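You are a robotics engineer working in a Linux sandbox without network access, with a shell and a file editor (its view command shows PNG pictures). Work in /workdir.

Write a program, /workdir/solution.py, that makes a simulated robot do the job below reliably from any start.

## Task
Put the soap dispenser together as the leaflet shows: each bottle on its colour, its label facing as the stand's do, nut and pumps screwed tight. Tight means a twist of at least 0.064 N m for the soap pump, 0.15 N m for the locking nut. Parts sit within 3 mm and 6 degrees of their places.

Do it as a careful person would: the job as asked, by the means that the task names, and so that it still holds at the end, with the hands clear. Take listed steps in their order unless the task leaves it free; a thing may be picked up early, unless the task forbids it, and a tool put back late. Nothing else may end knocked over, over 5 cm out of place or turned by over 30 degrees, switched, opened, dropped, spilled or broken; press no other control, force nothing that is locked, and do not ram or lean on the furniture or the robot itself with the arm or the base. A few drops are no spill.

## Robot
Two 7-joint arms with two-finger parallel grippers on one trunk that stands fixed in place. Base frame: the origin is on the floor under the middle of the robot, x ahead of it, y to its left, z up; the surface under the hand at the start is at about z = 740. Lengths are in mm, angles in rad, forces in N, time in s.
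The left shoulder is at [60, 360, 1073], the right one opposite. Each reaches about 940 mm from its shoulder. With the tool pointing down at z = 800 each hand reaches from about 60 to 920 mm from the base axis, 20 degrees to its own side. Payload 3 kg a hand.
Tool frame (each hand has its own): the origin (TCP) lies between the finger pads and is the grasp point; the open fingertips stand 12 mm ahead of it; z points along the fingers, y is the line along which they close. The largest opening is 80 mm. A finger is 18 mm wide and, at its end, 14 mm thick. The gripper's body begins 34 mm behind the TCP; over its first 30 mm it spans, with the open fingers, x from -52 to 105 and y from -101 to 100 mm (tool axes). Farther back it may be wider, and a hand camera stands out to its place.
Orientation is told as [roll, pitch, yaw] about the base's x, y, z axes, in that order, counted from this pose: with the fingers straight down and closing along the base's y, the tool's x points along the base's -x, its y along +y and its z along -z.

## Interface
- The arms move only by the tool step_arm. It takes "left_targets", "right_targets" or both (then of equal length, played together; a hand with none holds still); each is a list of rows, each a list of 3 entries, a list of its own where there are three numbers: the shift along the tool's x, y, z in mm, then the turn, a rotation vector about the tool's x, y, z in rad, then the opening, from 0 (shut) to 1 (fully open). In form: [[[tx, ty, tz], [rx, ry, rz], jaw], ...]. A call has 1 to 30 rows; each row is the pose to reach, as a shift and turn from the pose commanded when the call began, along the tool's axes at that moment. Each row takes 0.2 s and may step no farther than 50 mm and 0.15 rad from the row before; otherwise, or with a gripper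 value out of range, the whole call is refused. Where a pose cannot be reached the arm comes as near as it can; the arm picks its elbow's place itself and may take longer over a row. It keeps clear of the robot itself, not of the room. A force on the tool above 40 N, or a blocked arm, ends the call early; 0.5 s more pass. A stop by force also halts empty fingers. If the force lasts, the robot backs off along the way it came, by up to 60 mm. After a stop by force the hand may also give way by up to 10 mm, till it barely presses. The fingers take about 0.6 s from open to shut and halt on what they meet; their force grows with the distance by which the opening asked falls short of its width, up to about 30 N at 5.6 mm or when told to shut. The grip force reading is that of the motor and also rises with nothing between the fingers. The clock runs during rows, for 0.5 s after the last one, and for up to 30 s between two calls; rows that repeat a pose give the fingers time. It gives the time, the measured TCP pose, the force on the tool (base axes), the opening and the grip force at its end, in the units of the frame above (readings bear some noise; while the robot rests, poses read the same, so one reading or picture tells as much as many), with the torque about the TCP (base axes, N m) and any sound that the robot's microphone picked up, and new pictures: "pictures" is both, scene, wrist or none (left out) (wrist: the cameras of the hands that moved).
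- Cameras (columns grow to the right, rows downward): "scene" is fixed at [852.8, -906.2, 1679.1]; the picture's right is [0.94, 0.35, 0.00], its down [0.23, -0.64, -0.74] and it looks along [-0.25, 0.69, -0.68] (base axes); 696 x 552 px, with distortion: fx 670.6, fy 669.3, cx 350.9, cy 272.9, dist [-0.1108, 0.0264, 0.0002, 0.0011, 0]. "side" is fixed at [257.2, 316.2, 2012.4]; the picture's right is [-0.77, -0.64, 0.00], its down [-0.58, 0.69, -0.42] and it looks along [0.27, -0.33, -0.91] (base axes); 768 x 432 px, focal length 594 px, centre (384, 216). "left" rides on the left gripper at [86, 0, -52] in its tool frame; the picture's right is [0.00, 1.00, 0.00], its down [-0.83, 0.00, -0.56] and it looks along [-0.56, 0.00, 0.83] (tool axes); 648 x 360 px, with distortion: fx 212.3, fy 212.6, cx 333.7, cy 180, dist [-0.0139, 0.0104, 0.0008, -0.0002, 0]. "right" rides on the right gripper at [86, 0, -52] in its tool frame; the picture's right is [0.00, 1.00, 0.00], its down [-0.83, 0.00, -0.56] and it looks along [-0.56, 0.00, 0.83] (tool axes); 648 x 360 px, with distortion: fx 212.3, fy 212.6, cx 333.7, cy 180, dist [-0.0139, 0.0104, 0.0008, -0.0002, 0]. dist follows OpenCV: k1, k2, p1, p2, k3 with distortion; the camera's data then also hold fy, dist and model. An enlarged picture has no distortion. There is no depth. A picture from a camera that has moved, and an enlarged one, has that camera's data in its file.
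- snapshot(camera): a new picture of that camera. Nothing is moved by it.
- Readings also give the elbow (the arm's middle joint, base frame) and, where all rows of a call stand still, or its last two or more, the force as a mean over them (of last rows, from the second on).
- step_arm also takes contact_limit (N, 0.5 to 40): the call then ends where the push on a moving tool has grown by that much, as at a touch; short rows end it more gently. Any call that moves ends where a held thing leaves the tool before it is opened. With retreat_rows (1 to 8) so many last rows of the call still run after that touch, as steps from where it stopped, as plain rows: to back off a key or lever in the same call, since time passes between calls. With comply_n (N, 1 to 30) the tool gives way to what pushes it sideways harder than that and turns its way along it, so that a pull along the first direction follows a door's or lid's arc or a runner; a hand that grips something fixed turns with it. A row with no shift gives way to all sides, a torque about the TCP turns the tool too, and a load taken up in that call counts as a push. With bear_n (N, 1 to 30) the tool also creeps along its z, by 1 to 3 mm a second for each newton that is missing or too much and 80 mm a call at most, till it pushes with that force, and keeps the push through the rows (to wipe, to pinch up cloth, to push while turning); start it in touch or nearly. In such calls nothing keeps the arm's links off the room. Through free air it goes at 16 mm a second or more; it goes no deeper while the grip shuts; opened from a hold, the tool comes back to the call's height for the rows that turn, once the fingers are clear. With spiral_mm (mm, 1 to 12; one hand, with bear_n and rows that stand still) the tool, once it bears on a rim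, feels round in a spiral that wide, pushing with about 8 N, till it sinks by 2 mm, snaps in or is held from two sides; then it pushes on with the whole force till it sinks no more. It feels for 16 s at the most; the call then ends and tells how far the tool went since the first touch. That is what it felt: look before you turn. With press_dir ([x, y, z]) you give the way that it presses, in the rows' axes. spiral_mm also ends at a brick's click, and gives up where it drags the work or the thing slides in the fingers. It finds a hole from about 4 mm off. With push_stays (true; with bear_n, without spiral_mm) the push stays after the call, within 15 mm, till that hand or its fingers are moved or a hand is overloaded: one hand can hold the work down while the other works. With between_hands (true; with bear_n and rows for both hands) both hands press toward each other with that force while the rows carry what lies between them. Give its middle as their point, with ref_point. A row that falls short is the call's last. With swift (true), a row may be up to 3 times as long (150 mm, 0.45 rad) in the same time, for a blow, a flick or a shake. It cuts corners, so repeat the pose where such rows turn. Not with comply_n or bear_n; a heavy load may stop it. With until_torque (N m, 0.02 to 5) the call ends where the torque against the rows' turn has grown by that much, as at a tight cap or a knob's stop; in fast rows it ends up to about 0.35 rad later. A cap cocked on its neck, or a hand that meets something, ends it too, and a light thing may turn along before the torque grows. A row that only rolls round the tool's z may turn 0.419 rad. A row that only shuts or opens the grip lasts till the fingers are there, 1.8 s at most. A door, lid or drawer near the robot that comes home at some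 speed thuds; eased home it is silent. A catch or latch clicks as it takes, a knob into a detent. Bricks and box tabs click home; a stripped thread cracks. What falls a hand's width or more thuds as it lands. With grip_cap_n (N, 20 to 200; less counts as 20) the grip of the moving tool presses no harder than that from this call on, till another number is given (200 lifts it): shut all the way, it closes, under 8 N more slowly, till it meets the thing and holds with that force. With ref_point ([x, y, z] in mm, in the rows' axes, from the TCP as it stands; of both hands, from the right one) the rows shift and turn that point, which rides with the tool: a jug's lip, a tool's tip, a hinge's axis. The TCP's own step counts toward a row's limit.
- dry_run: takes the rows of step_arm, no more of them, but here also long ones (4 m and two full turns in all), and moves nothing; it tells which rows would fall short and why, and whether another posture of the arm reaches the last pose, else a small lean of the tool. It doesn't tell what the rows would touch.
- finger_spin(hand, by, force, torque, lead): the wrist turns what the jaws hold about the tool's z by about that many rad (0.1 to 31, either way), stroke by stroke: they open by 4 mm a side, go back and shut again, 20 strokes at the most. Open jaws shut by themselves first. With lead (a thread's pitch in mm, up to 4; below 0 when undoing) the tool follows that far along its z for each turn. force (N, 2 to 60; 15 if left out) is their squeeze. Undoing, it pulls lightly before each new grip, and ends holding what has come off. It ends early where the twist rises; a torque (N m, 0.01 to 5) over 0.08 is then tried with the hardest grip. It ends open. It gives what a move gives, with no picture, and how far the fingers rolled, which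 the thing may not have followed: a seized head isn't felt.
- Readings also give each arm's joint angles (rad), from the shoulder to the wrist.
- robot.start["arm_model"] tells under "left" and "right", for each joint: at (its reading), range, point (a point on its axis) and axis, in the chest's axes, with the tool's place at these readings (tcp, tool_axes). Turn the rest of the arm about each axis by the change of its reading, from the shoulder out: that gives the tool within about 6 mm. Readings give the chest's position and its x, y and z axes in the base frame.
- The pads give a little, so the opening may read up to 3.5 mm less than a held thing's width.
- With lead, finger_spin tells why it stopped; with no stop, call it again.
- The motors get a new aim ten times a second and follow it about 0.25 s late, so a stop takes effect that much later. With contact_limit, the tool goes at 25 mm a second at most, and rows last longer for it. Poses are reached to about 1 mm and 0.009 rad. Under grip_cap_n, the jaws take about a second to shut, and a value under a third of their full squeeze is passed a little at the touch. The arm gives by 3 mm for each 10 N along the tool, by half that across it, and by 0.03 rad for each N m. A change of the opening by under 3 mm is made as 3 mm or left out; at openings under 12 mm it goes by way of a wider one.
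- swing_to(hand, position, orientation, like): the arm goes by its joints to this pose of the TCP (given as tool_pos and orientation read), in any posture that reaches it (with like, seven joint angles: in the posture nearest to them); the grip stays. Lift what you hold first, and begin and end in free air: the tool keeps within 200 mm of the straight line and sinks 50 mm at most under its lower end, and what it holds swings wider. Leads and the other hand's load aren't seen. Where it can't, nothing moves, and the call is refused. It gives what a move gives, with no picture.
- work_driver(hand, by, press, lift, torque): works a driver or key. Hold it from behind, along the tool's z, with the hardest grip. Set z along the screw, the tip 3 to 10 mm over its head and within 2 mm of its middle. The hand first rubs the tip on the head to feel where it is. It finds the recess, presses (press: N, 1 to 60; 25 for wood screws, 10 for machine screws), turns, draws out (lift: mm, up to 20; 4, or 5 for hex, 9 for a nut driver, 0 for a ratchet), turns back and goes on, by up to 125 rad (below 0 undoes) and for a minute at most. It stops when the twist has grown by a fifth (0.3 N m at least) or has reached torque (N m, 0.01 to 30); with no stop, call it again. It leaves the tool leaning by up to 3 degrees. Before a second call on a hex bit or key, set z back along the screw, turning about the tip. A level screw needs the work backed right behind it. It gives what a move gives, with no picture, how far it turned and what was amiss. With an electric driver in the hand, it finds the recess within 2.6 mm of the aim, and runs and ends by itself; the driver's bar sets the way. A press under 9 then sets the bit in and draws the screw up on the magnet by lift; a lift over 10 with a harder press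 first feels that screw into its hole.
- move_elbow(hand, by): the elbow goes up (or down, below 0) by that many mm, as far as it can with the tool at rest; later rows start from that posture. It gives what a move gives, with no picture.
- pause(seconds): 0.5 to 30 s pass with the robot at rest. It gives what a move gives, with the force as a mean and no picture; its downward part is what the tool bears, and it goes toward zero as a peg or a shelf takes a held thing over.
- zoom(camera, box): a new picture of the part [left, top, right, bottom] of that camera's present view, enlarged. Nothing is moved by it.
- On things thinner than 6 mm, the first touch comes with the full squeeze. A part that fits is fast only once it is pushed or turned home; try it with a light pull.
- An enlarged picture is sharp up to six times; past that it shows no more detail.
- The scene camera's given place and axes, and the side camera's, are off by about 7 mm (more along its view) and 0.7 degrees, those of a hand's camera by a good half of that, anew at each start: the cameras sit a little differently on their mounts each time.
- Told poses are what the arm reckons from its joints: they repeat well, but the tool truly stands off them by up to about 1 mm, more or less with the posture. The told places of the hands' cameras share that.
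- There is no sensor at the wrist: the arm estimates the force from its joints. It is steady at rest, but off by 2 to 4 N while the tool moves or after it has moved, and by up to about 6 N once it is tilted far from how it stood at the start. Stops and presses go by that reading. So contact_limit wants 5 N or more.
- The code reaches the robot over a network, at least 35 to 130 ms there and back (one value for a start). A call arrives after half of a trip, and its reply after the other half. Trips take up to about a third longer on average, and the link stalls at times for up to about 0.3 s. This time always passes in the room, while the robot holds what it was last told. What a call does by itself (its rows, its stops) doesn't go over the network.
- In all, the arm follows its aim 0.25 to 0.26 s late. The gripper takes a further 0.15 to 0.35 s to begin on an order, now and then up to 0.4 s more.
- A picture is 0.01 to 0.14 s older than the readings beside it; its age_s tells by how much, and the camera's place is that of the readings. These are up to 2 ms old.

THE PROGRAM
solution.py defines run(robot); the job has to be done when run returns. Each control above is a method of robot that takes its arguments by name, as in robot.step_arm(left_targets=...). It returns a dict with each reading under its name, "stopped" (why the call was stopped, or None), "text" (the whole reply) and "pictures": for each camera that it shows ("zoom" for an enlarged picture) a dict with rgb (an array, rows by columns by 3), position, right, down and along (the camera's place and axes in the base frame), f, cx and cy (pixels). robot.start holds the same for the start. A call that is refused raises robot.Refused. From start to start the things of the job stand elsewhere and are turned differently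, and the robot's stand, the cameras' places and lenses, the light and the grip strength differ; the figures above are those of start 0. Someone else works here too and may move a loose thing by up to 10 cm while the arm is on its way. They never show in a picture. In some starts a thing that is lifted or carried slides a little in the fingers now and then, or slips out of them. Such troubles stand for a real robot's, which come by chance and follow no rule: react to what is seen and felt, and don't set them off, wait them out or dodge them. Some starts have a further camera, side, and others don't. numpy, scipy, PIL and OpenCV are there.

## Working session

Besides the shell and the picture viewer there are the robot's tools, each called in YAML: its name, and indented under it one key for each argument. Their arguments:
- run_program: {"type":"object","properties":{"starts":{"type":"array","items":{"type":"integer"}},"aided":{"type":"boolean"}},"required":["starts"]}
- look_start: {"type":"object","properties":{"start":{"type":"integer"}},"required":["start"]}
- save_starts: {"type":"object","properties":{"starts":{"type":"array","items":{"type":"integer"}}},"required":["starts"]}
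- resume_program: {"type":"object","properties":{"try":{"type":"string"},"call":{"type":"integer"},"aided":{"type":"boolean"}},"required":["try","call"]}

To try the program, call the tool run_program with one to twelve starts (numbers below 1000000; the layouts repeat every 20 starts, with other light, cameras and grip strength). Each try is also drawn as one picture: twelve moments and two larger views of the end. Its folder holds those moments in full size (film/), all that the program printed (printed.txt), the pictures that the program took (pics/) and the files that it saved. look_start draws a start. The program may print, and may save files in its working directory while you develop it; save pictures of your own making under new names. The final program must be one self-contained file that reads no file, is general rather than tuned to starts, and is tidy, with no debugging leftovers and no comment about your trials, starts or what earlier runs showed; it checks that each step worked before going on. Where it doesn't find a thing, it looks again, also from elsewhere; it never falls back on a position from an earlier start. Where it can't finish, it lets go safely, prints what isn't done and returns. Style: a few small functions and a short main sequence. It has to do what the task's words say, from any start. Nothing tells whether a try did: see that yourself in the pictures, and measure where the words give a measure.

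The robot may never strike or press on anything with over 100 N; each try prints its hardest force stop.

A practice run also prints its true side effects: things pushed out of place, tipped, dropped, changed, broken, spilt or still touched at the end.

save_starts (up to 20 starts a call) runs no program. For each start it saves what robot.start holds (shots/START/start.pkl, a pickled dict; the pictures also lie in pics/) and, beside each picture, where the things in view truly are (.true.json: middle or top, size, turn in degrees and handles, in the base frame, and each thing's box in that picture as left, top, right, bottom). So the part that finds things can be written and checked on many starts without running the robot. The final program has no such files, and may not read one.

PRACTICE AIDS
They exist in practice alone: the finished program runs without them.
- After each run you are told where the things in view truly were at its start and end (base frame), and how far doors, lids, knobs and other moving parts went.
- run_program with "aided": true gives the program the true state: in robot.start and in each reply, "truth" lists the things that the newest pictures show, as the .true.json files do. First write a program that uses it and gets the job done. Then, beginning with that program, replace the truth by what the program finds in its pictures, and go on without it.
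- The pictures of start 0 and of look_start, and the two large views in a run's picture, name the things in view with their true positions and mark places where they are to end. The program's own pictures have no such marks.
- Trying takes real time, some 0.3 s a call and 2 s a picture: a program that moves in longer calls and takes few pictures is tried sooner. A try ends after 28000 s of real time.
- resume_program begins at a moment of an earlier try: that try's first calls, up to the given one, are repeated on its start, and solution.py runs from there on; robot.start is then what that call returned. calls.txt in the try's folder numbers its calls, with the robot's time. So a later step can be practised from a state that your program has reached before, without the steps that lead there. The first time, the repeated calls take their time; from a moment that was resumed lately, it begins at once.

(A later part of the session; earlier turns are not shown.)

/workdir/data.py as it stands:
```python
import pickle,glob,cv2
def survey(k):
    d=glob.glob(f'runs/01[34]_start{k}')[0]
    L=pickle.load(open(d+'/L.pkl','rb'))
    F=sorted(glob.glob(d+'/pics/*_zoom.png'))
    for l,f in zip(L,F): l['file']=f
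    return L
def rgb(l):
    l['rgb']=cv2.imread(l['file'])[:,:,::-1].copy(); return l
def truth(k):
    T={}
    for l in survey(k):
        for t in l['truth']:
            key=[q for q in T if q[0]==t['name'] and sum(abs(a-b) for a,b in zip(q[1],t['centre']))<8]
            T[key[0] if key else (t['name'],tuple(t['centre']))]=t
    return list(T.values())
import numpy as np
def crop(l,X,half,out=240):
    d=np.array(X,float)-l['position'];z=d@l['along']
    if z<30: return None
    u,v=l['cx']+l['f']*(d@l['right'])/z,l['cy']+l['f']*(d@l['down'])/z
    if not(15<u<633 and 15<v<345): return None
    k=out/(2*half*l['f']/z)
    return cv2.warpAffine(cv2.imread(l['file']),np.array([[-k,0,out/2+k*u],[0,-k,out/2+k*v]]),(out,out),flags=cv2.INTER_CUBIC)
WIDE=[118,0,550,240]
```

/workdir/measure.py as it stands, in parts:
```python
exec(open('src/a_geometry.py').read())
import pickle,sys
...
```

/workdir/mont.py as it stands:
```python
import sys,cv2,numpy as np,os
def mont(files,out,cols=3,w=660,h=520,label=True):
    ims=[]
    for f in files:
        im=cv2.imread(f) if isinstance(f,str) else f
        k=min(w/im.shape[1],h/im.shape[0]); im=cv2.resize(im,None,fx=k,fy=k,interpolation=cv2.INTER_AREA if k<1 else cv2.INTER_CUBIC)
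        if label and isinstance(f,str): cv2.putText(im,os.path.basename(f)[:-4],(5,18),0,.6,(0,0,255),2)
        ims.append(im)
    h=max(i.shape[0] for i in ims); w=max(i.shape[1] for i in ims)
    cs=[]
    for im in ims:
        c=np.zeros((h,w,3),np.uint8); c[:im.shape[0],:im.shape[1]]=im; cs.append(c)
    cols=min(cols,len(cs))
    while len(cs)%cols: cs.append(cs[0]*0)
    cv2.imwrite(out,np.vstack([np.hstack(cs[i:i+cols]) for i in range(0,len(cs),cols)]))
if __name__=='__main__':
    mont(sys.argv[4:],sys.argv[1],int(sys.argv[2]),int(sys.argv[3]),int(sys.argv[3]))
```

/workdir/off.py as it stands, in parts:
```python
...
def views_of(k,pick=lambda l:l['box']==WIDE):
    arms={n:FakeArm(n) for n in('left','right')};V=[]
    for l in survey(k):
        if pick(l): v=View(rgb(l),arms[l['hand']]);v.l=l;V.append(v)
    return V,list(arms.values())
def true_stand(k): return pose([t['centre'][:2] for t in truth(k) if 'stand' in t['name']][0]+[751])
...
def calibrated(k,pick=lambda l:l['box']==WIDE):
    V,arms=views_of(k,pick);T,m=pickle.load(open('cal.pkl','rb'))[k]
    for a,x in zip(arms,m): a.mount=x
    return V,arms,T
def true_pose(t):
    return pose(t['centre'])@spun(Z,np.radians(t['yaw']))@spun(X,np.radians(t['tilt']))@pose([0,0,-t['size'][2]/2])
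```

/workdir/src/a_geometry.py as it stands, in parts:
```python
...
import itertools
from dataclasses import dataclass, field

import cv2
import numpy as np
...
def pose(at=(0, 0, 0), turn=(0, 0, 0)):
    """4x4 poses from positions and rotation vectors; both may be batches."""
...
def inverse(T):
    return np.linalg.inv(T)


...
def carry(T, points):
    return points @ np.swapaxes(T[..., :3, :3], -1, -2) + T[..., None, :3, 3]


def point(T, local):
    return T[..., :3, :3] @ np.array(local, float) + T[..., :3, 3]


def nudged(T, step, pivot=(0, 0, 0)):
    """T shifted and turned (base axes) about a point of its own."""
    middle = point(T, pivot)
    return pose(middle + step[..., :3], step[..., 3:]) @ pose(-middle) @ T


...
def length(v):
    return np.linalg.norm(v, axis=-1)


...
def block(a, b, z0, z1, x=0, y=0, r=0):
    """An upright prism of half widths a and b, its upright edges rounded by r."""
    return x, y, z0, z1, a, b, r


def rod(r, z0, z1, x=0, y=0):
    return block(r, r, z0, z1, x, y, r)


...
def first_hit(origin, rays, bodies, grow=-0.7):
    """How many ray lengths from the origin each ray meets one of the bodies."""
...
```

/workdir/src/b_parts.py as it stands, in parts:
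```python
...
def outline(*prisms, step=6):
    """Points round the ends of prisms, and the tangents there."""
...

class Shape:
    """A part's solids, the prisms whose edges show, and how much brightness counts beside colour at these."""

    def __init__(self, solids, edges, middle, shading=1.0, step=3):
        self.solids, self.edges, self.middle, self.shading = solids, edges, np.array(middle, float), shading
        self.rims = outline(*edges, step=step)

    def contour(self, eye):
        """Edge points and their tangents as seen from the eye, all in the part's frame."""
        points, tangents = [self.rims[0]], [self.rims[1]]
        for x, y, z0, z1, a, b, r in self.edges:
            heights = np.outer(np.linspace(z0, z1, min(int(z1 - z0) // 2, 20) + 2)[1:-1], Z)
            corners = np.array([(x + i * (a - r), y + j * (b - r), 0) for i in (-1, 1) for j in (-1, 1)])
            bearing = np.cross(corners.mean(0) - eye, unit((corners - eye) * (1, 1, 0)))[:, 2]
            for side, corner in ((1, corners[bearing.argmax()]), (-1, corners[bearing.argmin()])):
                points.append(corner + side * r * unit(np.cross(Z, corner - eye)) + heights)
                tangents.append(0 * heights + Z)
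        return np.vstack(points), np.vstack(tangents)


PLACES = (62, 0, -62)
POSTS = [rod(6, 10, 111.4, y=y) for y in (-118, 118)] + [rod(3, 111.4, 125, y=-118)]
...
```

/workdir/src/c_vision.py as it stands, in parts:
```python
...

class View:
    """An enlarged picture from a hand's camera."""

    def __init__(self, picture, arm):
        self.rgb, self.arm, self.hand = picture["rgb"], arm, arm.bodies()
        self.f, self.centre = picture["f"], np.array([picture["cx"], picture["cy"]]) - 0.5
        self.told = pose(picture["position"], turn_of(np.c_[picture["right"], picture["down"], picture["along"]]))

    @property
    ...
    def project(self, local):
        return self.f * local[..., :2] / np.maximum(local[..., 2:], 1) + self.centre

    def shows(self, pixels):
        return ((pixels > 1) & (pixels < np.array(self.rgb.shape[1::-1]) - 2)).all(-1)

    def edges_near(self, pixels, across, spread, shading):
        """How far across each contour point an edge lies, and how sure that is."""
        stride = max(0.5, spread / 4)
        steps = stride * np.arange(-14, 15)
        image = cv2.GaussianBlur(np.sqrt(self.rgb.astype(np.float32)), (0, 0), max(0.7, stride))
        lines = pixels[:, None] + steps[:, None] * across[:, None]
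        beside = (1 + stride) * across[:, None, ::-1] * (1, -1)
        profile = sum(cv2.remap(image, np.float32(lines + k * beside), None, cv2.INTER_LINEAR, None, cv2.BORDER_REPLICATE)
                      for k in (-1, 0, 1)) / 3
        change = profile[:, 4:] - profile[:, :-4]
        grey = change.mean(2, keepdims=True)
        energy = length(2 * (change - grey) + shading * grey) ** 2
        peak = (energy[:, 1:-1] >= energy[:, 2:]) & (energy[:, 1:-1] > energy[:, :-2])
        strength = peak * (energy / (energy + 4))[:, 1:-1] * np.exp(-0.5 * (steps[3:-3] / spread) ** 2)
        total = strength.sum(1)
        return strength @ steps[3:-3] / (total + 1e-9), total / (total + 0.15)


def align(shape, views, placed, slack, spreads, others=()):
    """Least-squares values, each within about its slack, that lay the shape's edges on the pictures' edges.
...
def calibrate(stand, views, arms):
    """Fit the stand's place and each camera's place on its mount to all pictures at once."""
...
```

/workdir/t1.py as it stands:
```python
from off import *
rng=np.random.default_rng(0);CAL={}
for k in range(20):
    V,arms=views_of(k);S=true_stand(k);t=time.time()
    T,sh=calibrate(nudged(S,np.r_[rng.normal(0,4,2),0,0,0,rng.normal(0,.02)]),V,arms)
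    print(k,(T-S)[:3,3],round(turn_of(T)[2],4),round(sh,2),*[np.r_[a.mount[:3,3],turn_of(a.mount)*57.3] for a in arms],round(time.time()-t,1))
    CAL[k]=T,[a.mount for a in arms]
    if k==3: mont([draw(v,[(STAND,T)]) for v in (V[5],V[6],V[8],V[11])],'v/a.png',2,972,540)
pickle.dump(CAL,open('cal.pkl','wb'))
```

View /workdir/v/a.png

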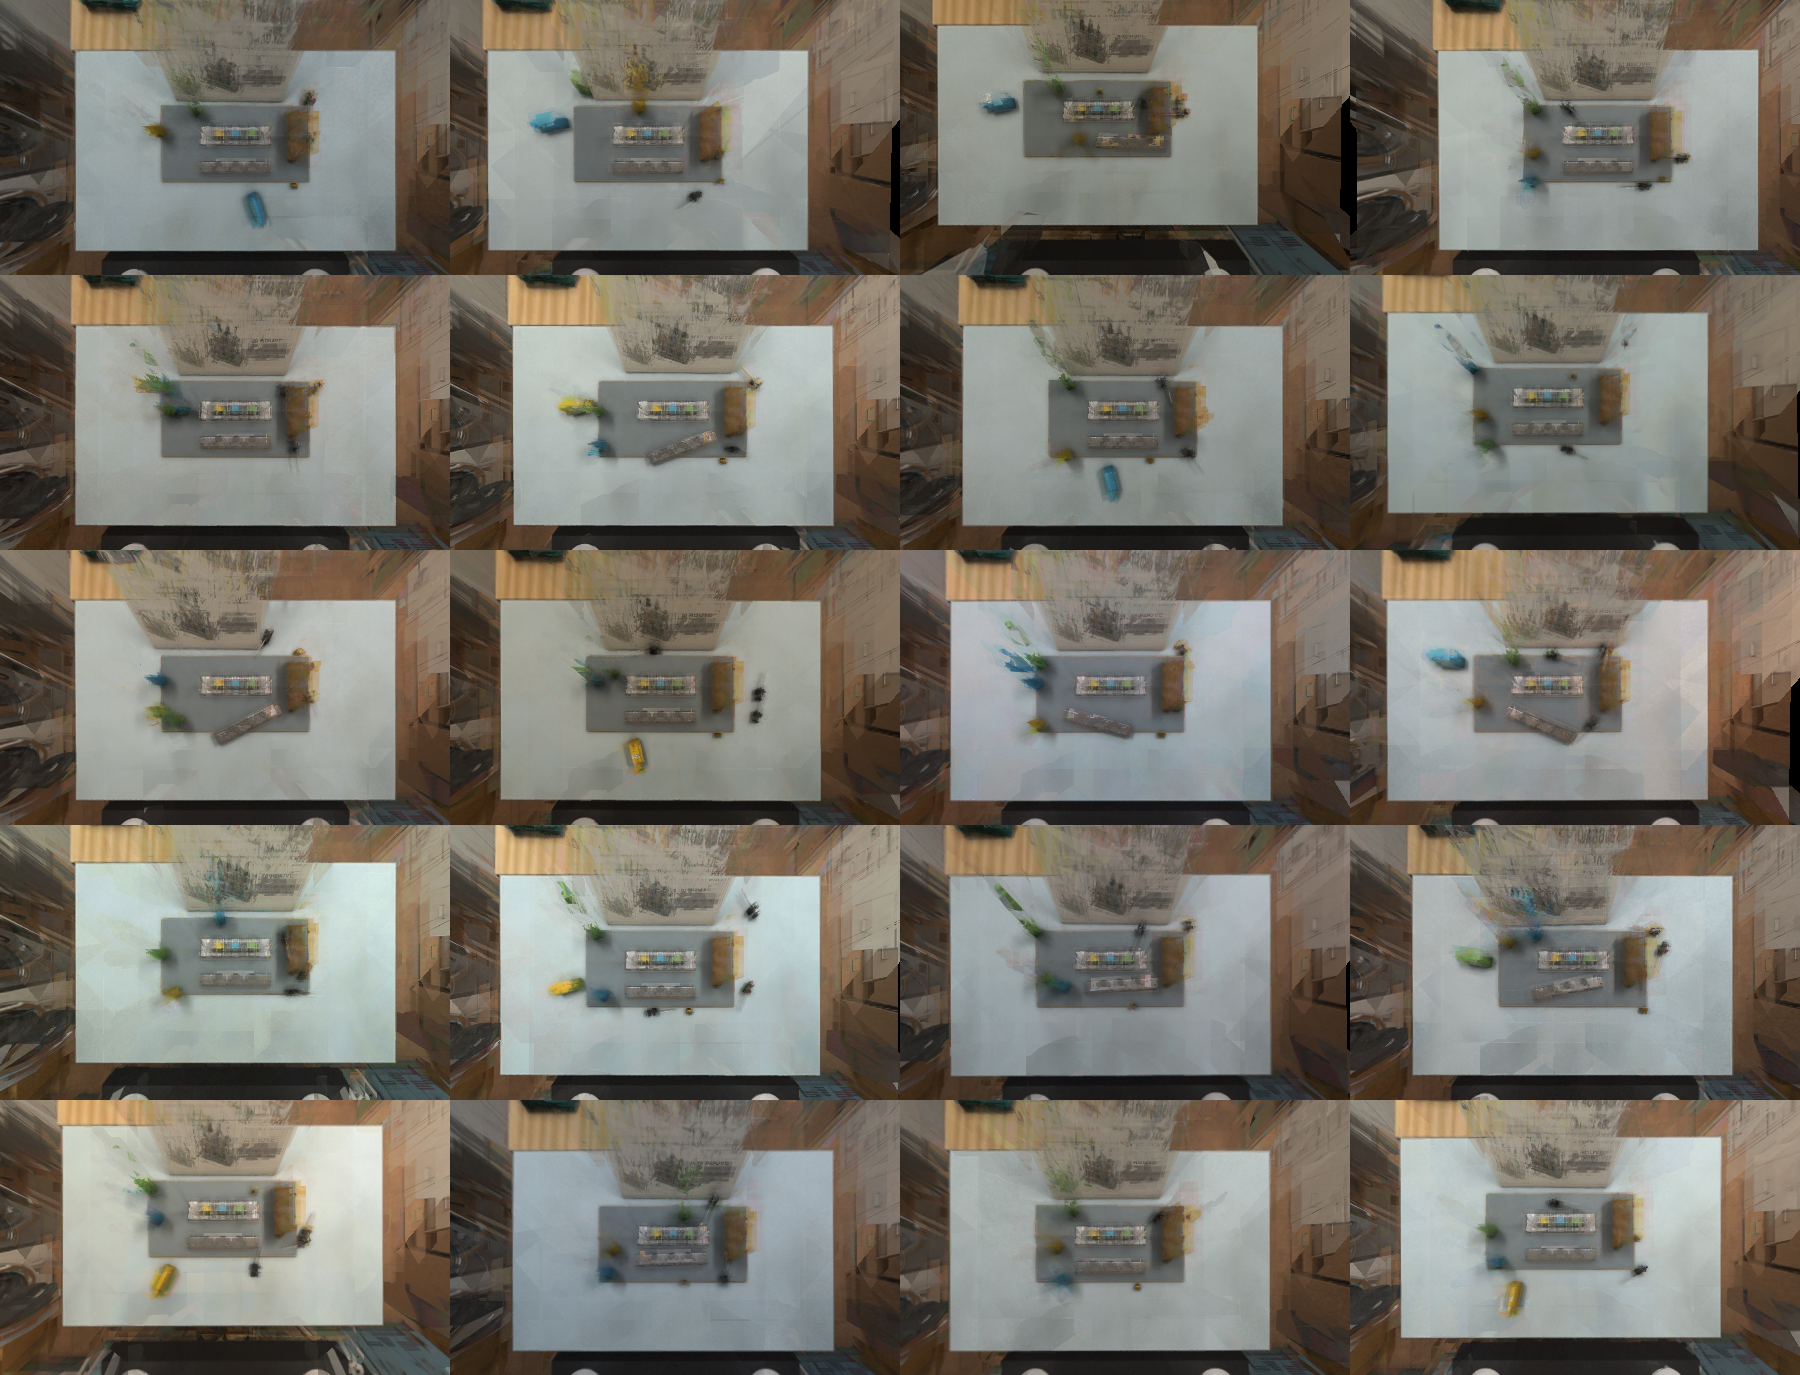

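```bash
cd /workdir
python3 - <<'E'
import re
s=open('src/b_parts.py').read()
s=s[:s.index('class Shape')]+'''def grid(*axes):
    return np.stack(np.meshgrid(*axes, indexing="ij"), -1).reshape(-1, len(axes)).astype(float)


def attitudes(yaws, tilts=0, rolls=0):
    """All combinations of these angles (degrees) as poses."""
    return pose(turn=Rotation.from_euler("ZYZ", grid(yaws, tilts, rolls), degrees=True).as_rotvec())


@dataclass(eq=False)
class Shape:
    solids: list            # prisms that fill it
    edges: list             # prisms whose edges show; those of no height are lines on it
    middle: tuple           # a point that has the first of its looks
    looks: dict             # points of it by what they look like
    rests: np.ndarray       # attitudes in which it may be found
    flat: bool = False      # whether it only ever turns about the vertical
    shading: float = 1.0    # how much brightness counts beside colour at its edges

    def __post_init__(self):
        self.rims = outline(*self.edges, step=2.5)

'''+s[s.index('    def contour'):s.index('PLACES =')]+'''HUES = {"yellow": (34, 55, 0.45), "blue": (185, 215, 0.3), "green": (68, 115, 0.25)}
PLACES = (62, 0, -62)
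ROUND = np.arange(0, 360, 15)

POSTS = [rod(6, 10, 111.4, y=118), rod(6, 10, 111.4, y=-118), rod(3, 111.4, 125, y=-118)]
STAND = Shape(
    solids=[block(900, 1200, -90, -11), block(150, 290, -11, 0, -30), block(95, 18, 0, 78, -5, -215),
            block(40, 135, 0, 10), rod(3, 111, 120, y=118), *POSTS, *(block(2, 88, 10, 30, x) for x in (-24, 24)),
            *(block(24, 2, 10, 30, y=y + wall) for y in PLACES for wall in (-24, 24))],
    edges=[block(40, 135, 10, 10), *POSTS, *(rod(15, 11, 11, y=y) for y in PLACES),
           block(95, 18, 78, 78, -5, -215), *(rod(3.6, 78, 78, x, -215) for x in (-75, -5, 65))],
    middle=(0, 0, 11), rests=attitudes(np.arange(-60, 61, 5)), flat=True,
    looks={"paint": grid((0, 6, 11), np.add.outer(PLACES, (-8, 0, 8)).ravel(), 11),
           "plain": grid((-10, 5, 20), (-104, -84, -40, -22, 22, 40, 84, 104), 11),
           "wood": grid(np.arange(-90, 90, 17), (-226, -204), 78)})
LEAFLET = Shape(
    solids=[block(3, 211, 0, 308, 2)], edges=[block(0.5, 210, 0, 306)],
    middle=(0, 0, 15), rests=attitudes(np.arange(-15, 16, 3), 30), flat=True,
    looks={"paper": np.r_[grid(0, np.arange(-200, 201, 40), 14), grid(0, (-203, 203), np.arange(20, 120, 12))],
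           "plain": np.r_[grid(-9, np.arange(-200, 201, 40), 0), grid(0, (-220, 220), np.arange(5, 50, 5))]})
BAR_TOP = [block(25.6, 132, 15, 15), *(rod(13, 15, 15, y=y) for y in PLACES)]
BAR = Shape(
    solids=[block(26, 132, 0, 15)], edges=[*BAR_TOP, *(rod(4, 15, 15, y=y) for y in (-118, 118))],
    middle=(13, 0, 15), rests=attitudes(np.arange(0, 180, 5)), flat=True, looks={"edge": outline(*BAR_TOP, step=14)[0]})
BOTTLE_SOLIDS = [block(21, 21, 0, 100, r=3), rod(11, 101, 121)]
BOTTLES = {colour: Shape(
    solids=BOTTLE_SOLIDS, edges=[*BOTTLE_SOLIDS, rod(8, 121, 121)], middle=(0, 0, 88), rests=attitudes(ROUND, (0, 90)),
    looks={colour: np.r_[grid((-18, 18), (-18, 18), (3, 15, 85, 97)), outline(rod(8, 108, 118))[0]]}, shading=0.6)
    for colour in HUES}
NUT = Shape(
    solids=[rod(12.2, 0, 15), rod(7, 15, 17)], edges=[rod(12.2, 0, 15)], middle=(0, 0, 7.5), shading=0.15,
    rests=attitudes(ROUND[::2], (0, 35, 90)), looks={"yellow": outline(rod(11, 1, 14), rod(5, 8, 8))[0]})
PUMP_SOLIDS = [rod(2.5, 0, 75), rod(15, 75, 94.3), rod(3.8, 94.3, 106.4), rod(10.4, 106.4, 116)]
NOZZLE = block(7, 3.5, 108, 114, -15)
PUMP = Shape(
    solids=[*PUMP_SOLIDS, NOZZLE], edges=PUMP_SOLIDS, middle=(0, 0, 85), rests=attitudes(ROUND, (10, 90)),
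    looks={"dark": outline(rod(12, 78, 92), rod(8, 109, 113), step=9)[0], "streak": grid(0, 0, np.arange(4, 66, 4))})
'''
open('src/b_parts.py','w').write(s)
s=open('src/c_vision.py').read()
s=s.replace('''class View:''','''def ramp(value, no, yes):
    return np.clip(2 * (value - no) / (yes - no) - 1, -1, 1)


def disc(size):
    return cv2.getStructuringElement(cv2.MORPH_ELLIPSE, (size, size))


class View:''')
s=s.replace('''    def edges_near''','''    @cached_property
    def likeness(self):
        """For each look, how much each pixel has it, from -1 to 1. The pale table top serves as white."""
        rgb = cv2.GaussianBlur(self.rgb.astype(np.float32), (0, 0), 0.8) + 1
        palest = rgb.min(2)
        low, high = np.percentile(palest, (65, 92))
        rgb /= np.median(rgb[(palest >= low) & (palest <= high)], axis=0)
        hue, strength, value = cv2.split(cv2.cvtColor(rgb, cv2.COLOR_RGB2HSV))
        grey = np.log(rgb.mean(2))

        def tinted(first, last, least):
            return np.minimum(ramp(np.minimum(hue - first, last - hue), -3, 3), ramp(strength, least - 0.08, least + 0.08))

        looks = {colour: tinted(*bounds) for colour, bounds in HUES.items()}
        streak = np.minimum(ramp(cv2.morphologyEx(grey, cv2.MORPH_TOPHAT, disc(9)), 0.03, 0.2), ramp(strength, 0.36, 0.26))
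        looks.update(
            paint=np.max(list(looks.values()), 0), wood=tinted(20, 40, 0.35), plain=ramp(strength, 0.25, 0.08),
            paper=np.minimum(tinted(10, 50, 0.16), ramp(strength, 0.5, 0.4)),
            dark=np.minimum(ramp(cv2.morphologyEx(value, cv2.MORPH_OPEN, disc(3)), 0.55, 0.15), ramp(strength, 0.55, 0.4)),
            streak=cv2.dilate(np.minimum(streak, ramp(value, 0.3, 0.6)), disc(3)),
            edge=ramp(cv2.morphologyEx(grey, cv2.MORPH_GRADIENT, disc(5)), 0.05, 0.3))
        return {look: cv2.GaussianBlur(image, (0, 0), 1).astype(np.float16) for look, image in looks.items()}

    def depths(self, bodies):
        """The depth of the known bodies at every fourth pixel."""
        rows, columns = (np.arange(2, size, 4) for size in self.rgb.shape[:2])
        rays = (grid(columns, rows, self.f) - (*self.centre, 0)) / self.f @ self.T[:3, :3].T
        return first_hit(self.T[:3, 3], rays, [*bodies, *self.hand], 0.5).reshape(len(columns), -1).T

    def edges_near''')
s+='''

def fit(shape, T, views, others, slack=(5, 5, 5, 0.2, 0.2, 0.2), spreads=(3, 2, 2, 1.4, 1, 0.7, 0.5, 0.4)):
    """The pose near T that suits the pictures best, and the share of the edges that show there."""
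    values, share = align(shape, views, lambda step, view: (nudged(T, step, shape.middle), view.T), slack, spreads, others)
    return nudged(T, values, shape.middle), share


class Evidence:
    """What several views say about the look of points that no known body hides."""

    def __init__(self, views, bodies):
        self.sights = [(view, inverse(view.T), view.depths(bodies)) for view in views]

    def at(self, look, points):
        total, count = 0, 0.7
        for view, T, depths in self.sights:
            local = carry(T, points.reshape(-1, 3))
            pixels = view.project(local)
            seen = view.shows(pixels)
            column, row = (pixels.T * seen + 0.5).astype(int)
            seen &= local[:, 2] < depths[row // 4, column // 4]
            total, count = total + seen * view.likeness[look][row, column].astype(np.float32), count + seen
        return (total / count).reshape(points.shape[:-1])

    def of(self, shape, T):
        return np.mean([self.at(look, carry(T, points)).mean(-1) for look, points in shape.looks.items()], 0)


def apart(points, scores, gap, count):
    """Indices of the best points, none within gap of a better one."""
    order, chosen = np.argsort(-scores)[:20000], []
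    while len(order) and len(chosen) < count:
        chosen.append(order[0])
        order = order[length(points[order] - points[order[0]]) > gap]
    return chosen


def guesses(shape, evidence, spots, count=4):
    """The likeliest distinct poses of a shape whose middle is at one of the spots, by random hill climbing."""
    random = np.random.default_rng(0)
    spots = spots[apart(spots, evidence.at(next(iter(shape.looks)), spots), 7, 400 if shape.flat else 120)]
    T = (pose(spots)[:, None] @ shape.rests @ pose(np.negative(shape.middle))).reshape(-1, 4, 4)
    ends = np.vstack(list(shape.looks.values()))[[0, -1]]
    turn = 1 / length(ends - shape.middle).max()
    scale = np.array([1, 1, 0, 0, 0, turn] if shape.flat else [1, 1, 1, 1.5 * turn, 1.5 * turn, 1.5 * turn])
    score = evidence.of(shape, T)
    for keep, stride in ((60, 6), (30, 4), (16, 2.5), (8, 1.5), (count, 0.8)):
        T = T[apart(carry(T, ends).reshape(-1, 6), score, 15, keep)]
        for _ in range(5):
            steps = random.normal(0, stride, (len(T), 16, 6)) * scale * np.linspace(0, 1, 16)[:, None]
            trials = nudged(T[:, None], steps, shape.middle)
            scores = evidence.of(shape, trials)
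            T, score = trials[range(len(T)), scores.argmax(1)], scores.max(1)
    return T[np.argsort(-score)]


def find(shape, views, spots, others):
    """The best pose of a shape among the spots, and a score from -1 to 1."""
    evidence = Evidence(views, others)
    slack = (5, 5, 1, 0.003, 0.003, 0.1) if shape.flat else (3, 3, 3, 0.1, 0.1, 0.1)
    fits = [fit(shape, T, views, others, slack) for T in guesses(shape, evidence, spots)]
    return max(((T, (evidence.of(shape, T) + 2 * share - 1) / 2) for T, share in fits), key=lambda found: found[1])
'''
open('src/c_vision.py','w').write(s)
s=open('src/a_geometry.py').read()
s=s.replace("from dataclasses import dataclass, field\n","from dataclasses import dataclass, field\nfrom functools import cached_property\n")
open('src/a_geometry.py','w').write(s)
E
cat > t3.py <<'E'
from off import *
FOUND={}
def one(k):
    V,arms=views_of(k,lambda l:l['box']==WIDE and l['station'] in (0,1,3,4));t=time.time();TR=truth(k);out=f'{k} '
    ev=Evidence(V[:1],[]);S=guesses(STAND,ev,grid(np.arange(400,950,4),np.arange(-400,400,4),762),2);sc=ev.of(STAND,S);S=S[0]
    out+=f'{(S-true_stand(k))[:2,3].round()} {sc} '
    S,sh=calibrate(S,V,arms);out+=f'{(S-true_stand(k))[:2,3].round(1)} '
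    B=[(S,STAND.solids)];items=[(STAND,S)]
    def spots(z,st=7): return carry(S,grid(np.arange(-430,300,st),np.arange(-560,560,st),z))
    Z3=np.arange(-2,100,9)
    for n,shape,sp in [('leaf',LEAFLET,carry(S,grid(np.arange(130,260,8),np.arange(-200,200,20),2))),('bar',BAR,spots(15,4))]+[(c,s,spots(Z3[1::2],12)) for c,s in BOTTLES.items()]+[('nut',NUT,spots(Z3[:4]))]+[('pump',PUMP,spots(Z3[1:],9))]*4:
        T,sc=find(shape,V,sp,B);B.append((T,shape.solids));items.append((shape,T))
        c=point(T,{'leaf':(83,0,48),'bar':(0,0,7.5),'nut':(0,0,8.5),'pump':(0,0,58)}.get(n,(0,0,60.5)))+(n=='leaf')*133*Z
        cand=[x for x in TR if n in x['name'].replace('board','')]
        if not cand: out+=f'| ghost {sc:.2f}';items.pop();continue
        tr=min(cand,key=lambda x:length(c-x['centre']));TR.remove(tr);e=length(c-tr['centre']);dt=np.degrees(np.arccos(T[2,2]))-tr['tilt']-30*(n=='leaf')
        out+=f'| {n[:2]} {sc:.2f} {e:.0f}'+(f' TILT{dt:.0f}' if abs(dt)>4 else '')+('!!! ' if e>6 else ' ')
    print(out,round(time.time()-t),flush=True)
    return [T for s,T in items]
if __name__=='__main__':
    from multiprocessing import Pool
    K=[int(a) for a in sys.argv[1:]] or range(20)
    R=Pool(2).map(one,K,1)
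    if len(K)==20: pickle.dump(R,open('found.pkl','wb'))
E
python3 t3.py
```

```text
0 [-7.  3.] [0.44 0.35] [-0.4  0. ] | le 0.40 3 | ba 0.60 1 | ye 0.47 1 | bl -0.00 21 TILT-87!!! | gr 0.40 1 | nu 0.32 4 TILT21 | pu -0.07 603 TILT72!!! | pu 0.03 607 TILT-29!!! | pu -0.02 701 TILT51!!! | ghost -0.04 26
1 [2. 2.] [0.46 0.27] [ 0.2 -0. ] | le 0.40 3 | ba 0.62 1 | ye 0.06 39 TILT26!!! | bl 0.47 2 | gr 0.06 11 TILT-14!!! | nu 0.06 408 TILT80!!! | pu -0.04 224 TILT-24!!! | pu -0.13 357 TILT-15!!! | pu -0.07 494 TILT-34!!! | ghost -0.02 27
2 [4. 1.] [0.42 0.33] [0.4 0.3] | le 0.46 3 | ba 0.64 1 | ye 0.11 52 TILT4!!! | bl 0.44 1 | gr 0.47 1 | nu 0.16 203 TILT67!!! | pu -0.11 488 TILT35!!! | pu -0.10 638 TILT22!!! | pu -0.12 659 TILT-31!!! | ghost -0.22 25
3 [-1. -2.] [0.49 0.36] [ 0.4 -0.6] | le 0.51 2 | ba 0.62 1 | ye 0.49 1 | bl 0.50 1 | gr 0.39 2 | nu 0.27 350 TILT126!!! | pu 0.56 3 | pu -0.04 275 TILT-4!!! | pu -0.01 593 TILT-33!!! | ghost -0.05 27
4 [ 2. -2.] [0.48 0.4 ] [-0.6 -0.9] | le 0.56 4 | ba 0.63 1 | ye 0.27 17!!! | bl 0.54 1 | gr 0.22 21!!! | nu 0.24 344 TILT9!!! | pu -0.08 217!!! | pu 0.05 630 TILT-23!!! | pu -0.01 522 TILT-31!!! | ghost 0.54 18
5 [-10.  -0.] [0.47 0.38] [-0.3 -0.1] | le 0.55 3 | ba 0.71 1 | ye 0.05 24 TILT-77!!! | bl 0.51 1 | gr 0.45 1 | nu 0.13 568 TILT110!!! | pu -0.07 564 TILT-7!!! | pu -0.05 624 TILT-29!!! | pu -0.09 755 TILT-6!!! | ghost -0.01 17
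6 [-3. -4.] [0.48 0.39] [-0.3  0. ] | le 0.41 4 | ba 0.62 1 | ye 0.44 1 | bl 0.38 0 | gr 0.06 31!!! | nu 0.31 1 | pu 0.54 4 | pu -0.00 239 TILT-19!!! | pu -0.06 277 TILT95!!! | ghost -0.06 24
7 [8. 1.] [0.48 0.4 ] [0.5 0. ] | le 0.54 3 | ba 0.61 1 | ye 0.50 2 | bl 0.17 20!!! | gr 0.40 1 | nu 0.25 180!!! | pu -0.18 248 TILT38!!! | pu -0.11 526 TILT103!!! | pu -0.22 674 TILT22!!! | ghost -0.21 24
8 [-3.  8.] [0.4  0.21] [ 0.7 -0.2] | le 0.51 2 | ba 0.68 1 | ye 0.07 28 TILT7!!! | bl 0.50 1 | gr 0.46 1 | nu 0.25 333 TILT8!!! | pu -0.08 606 TILT52!!! | pu -0.03 620 TILT-29!!! | pu -0.03 673 TILT-35!!! | ghost -0.03 28
9 [5. 5.] [0.44 0.25] [ 0.5 -0.6] | le 0.45 3 | ba 0.62 0 | ye 0.48 3 | bl 0.50 1 | gr 0.52 2 | nu 0.16 326 TILT-11!!! | pu 0.52 4 | pu 0.33 471!!! | pu -0.12 377 TILT-15!!! | ghost -0.05 27
10 [-3.  2.] [0.48 0.28] [-0.4 -0.3] | le 0.52 3 | ba 0.66 1 | ye 0.26 17!!! | bl 0.45 1 | gr 0.02 34!!! | nu 0.26 324 TILT19!!! | pu -0.04 366!!! | pu -0.02 443 TILT-34!!! | pu -0.01 533 TILT-30!!! | ghost -0.01 27
11 [-7.  2.] [0.49 0.39] [0.6 0.2] | le 0.39 2 | ba 0.63 1 | ye 0.45 2 | bl 0.35 2 | gr 0.37 1 | nu 0.25 321 TILT6!!! | pu -0.07 443 TILT-13!!! | pu 0.32 2 TILT4 | pu -0.00 641 TILT-46!!! | ghost -0.06 27
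13 [-4.  1.] [0.47 0.28] [0.3 0.2] | le 0.50 3 | ba 0.64 1 | ye 0.11 29 TILT-90!!! | bl 0.51 1 | gr 0.04 54!!! | nu 0.19 440 TILT88!!! | pu -0.06 363 TILT-26!!! | pu -0.00 628 TILT-29!!! | pu -0.02 859 TILT-31!!! | ghost -0.03 27
12 [-1. -3.] [0.49 0.4 ] [ 0.3 -0.1] | le 0.41 2 | ba 0.63 0 | ye 0.24 21!!! | bl -0.02 47 TILT77!!! | gr 0.46 1 | nu 0.23 325 TILT7!!! | pu 0.51 4 | pu 0.23 11!!! | pu -0.10 215 TILT-11!!! | ghost -0.12 27
15 [-1.  1.] [0.49 0.3 ] [0.4 0.3] | le 0.35 2 | ba 0.64 1 | ye 0.20 23 TILT4!!! | bl 0.44 2 | gr 0.39 1 | nu 0.25 392 TILT-22!!! | pu -0.03 638!!! | pu -0.09 732 TILT-13!!! | pu -0.03 503!!! | ghost -0.01 26
14 [-10.   1.] [0.48 0.23] [0.5 0.5] | le 0.49 3 | ba 0.63 1 | ye 0.43 1 | bl 0.44 1 | gr 0.01 51 TILT7!!! | nu 0.25 233 TILT56!!! | pu -0.06 624 TILT-24!!! | pu -0.05 627 TILT-33!!! | pu -0.05 722 TILT-33!!! | ghost 0.51 27
16 [-1.  4.] [0.46 0.35] [-0.1  0.6] | le 0.52 3 | ba 0.60 1 | ye 0.40 1 | bl 0.48 1 | gr 0.20 20!!! | nu 0.01 487 TILT16!!! | pu -0.12 404 TILT52!!! | pu -0.25 324!!! | pu -0.14 378!!! | ghost -0.22 26
17 [  7. -10.] [0.48 0.43] [ 0.9 -1.5] | le 0.34 7!!! | ba 0.41 1 | ye 0.07 22 TILT16!!! | bl 0.10 9 TILT8!!! | gr -0.01 46 TILT13!!! | nu 0.06 284 TILT80!!! | pu -0.01 315 TILT-15!!! | pu 0.01 471 TILT-33!!! | pu 0.01 514 TILT-33!!! | ghost -0.02 26
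18 [1. 2.] [0.48 0.28] [-0.1  0.8] | le 0.40 2 | ba 0.59 1 | ye 0.48 1 | bl 0.37 1 | gr 0.40 2 | nu 0.28 262 TILT124!!! | pu -0.02 398 TILT68!!! | pu -0.04 411 TILT20!!! | pu 0.17 15 TILT17!!! | ghost -0.02 26
19 [-2. -5.] [0.47 0.3 ] [ 1.  -0.2] | le 0.53 2 | ba 0.61 1 | ye 0.41 1 | bl 0.47 0 | gr 0.47 1 | nu 0.24 369 TILT-79!!! | pu 0.28 3 | pu -0.08 578!!! | pu -0.09 364 TILT-20!!! | ghost 0.00 27
```

```bash
cd /workdir && cat > t4.py <<'E'
from off import *
ims=[]
for k,i in ((0,8),(10,11),(17,8),(11,7),(4,0)):
    V,arms,S=calibrated(k);v=V[i];L=v.likeness
    f=lambda *n:np.uint8((np.dstack([L[x] for x in n]).astype(float)+1)*127)
    ims+=[v.rgb[:,:,::-1],f('blue','green','yellow'),f('dark','streak','streak')]
mont(ims,'v/a.png',3,600,334)
E
python3 t4.py
```

```text
(no output)
```

View /workdir/v/a.png

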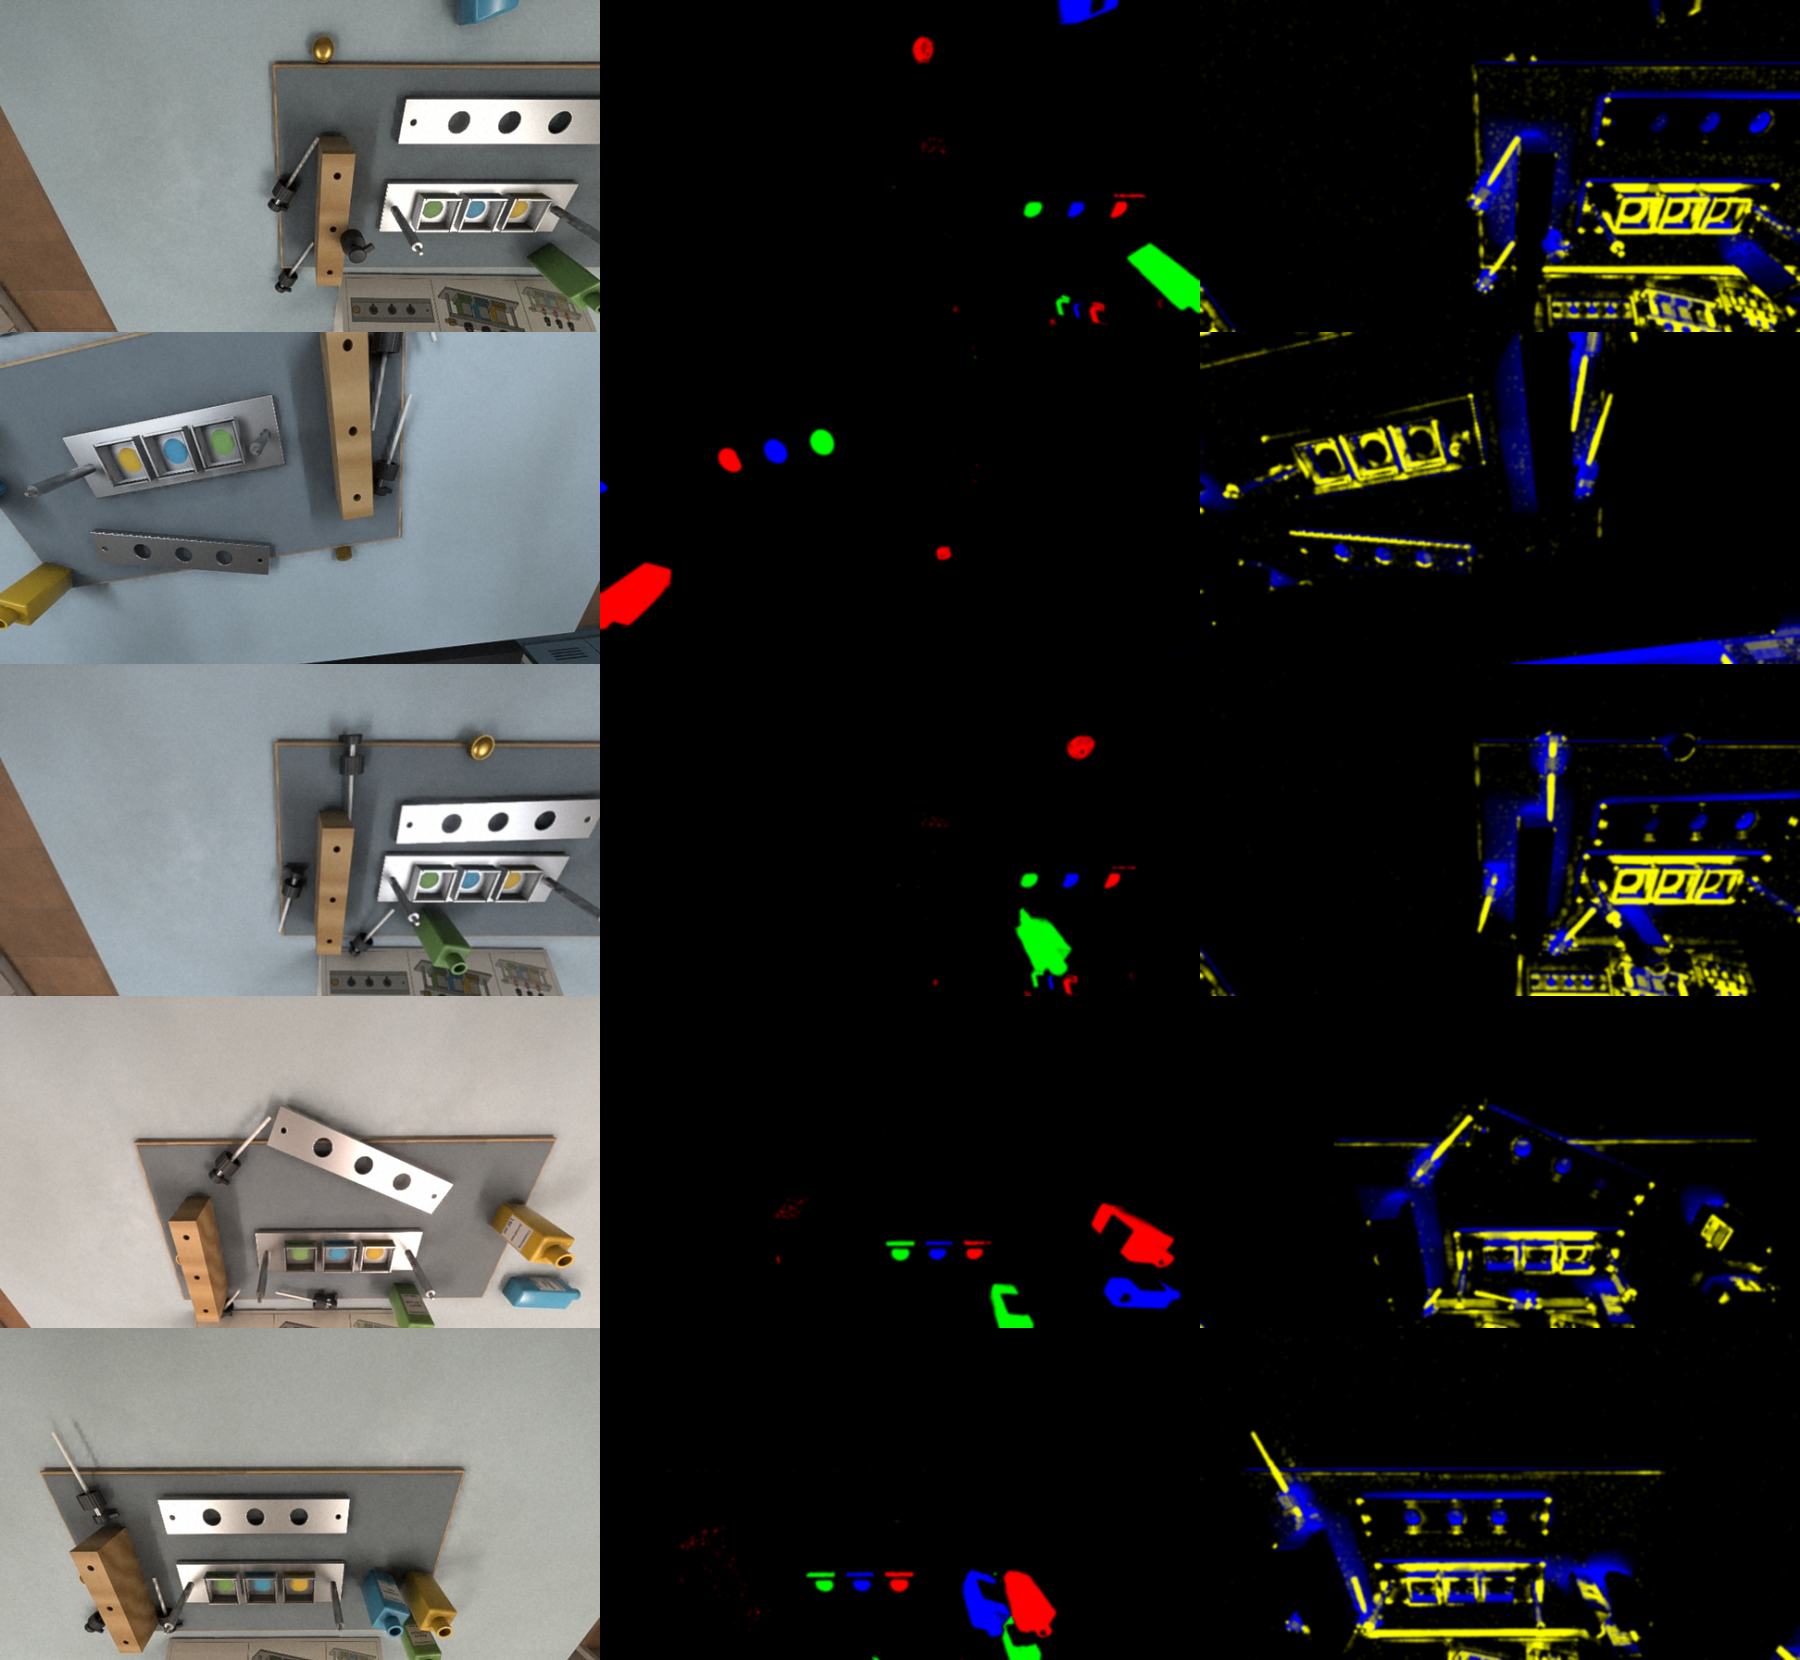

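```bash
cd /workdir && cat > t5.py <<'E'
from off import *
for k,c in ((2,'yellow'),(6,'green'),(13,'green'),(0,'blue')):
    V,arms,S=calibrated(k,lambda l:l['box']==WIDE and l['station'] in (0,1,3,4))
    ev=Evidence(V,[(S,STAND.solids)]);sh=BOTTLES[c]
    T=true_pose([t for t in truth(k) if c in t['name']][0])
    sp=carry(S,grid(np.arange(-430,300,12),np.arange(-560,560,12),np.arange(-2,100,9)[1::2]))
    G=guesses(sh,ev,sp)
    print(ev.of(sh,T),point(T,sh.middle),ev.of(sh,G),point(G,sh.middle),G[:,2,2])
    e=ev.at(c,sp);i=apart(sp,e,7,120);print(e[i][::10],length(sp[i]-point(T,sh.middle)).min())
E
python3 t5.py
```

```text
0.5694753787655443 [647.  180.  838.5] [0.63 0.63 0.63 0.63] [[648.67 180.11 786.08]
 [648.62 180.88 788.06]
 [648.62 179.08 778.61]
 [649.37 178.88 785.39]] [0.98 0.96 0.91 0.92]
[0.91 0.9  0.87 0.76 0.68 0.65 0.59 0.53 0.39 0.34 0.25 0.16] 10.563783600931828
0.5041343376597411 [753.  211.  838.5] [0.58 0.56 0.56 0.56] [[754.36 211.65 806.61]
 [754.63 208.02 808.28]
 [753.62 211.79 811.47]
 [755.23 210.35 813.44]] [0.93 0.93 0.96 0.98]
[0.88 0.86 0.79 0.71 0.64 0.53 0.47 0.37 0.3  0.19 0.18 0.14] 9.975837104260119
0.4739967575214694 [753.  300.  838.5] [0.57 0.57 0.57 0.57] [[754.99 302.57 796.16]
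 [755.6  302.57 771.2 ]
 [753.61 302.42 767.07]
 [755.1  302.08 764.61]] [0.96 0.98 0.99 1.  ]
[0.88 0.85 0.85 0.81 0.75 0.67 0.53 0.47 0.41 0.34 0.29 0.25] 9.463854592061226
-0.673367737744806 [ 384.95 -149.    761.  ] [0.63 0.63 0.63 0.63] [[ 369.23 -128.71  760.52]
 [ 370.64 -128.61  760.66]
 [ 367.98 -128.52  759.65]
 [ 366.42 -129.09  760.21]] [1.   1.   1.   0.99]
[0.9  0.88 0.88 0.88 0.85 0.78 0.63 0.57 0.47 0.36 0.28 0.21] 7.0247088493406675
```

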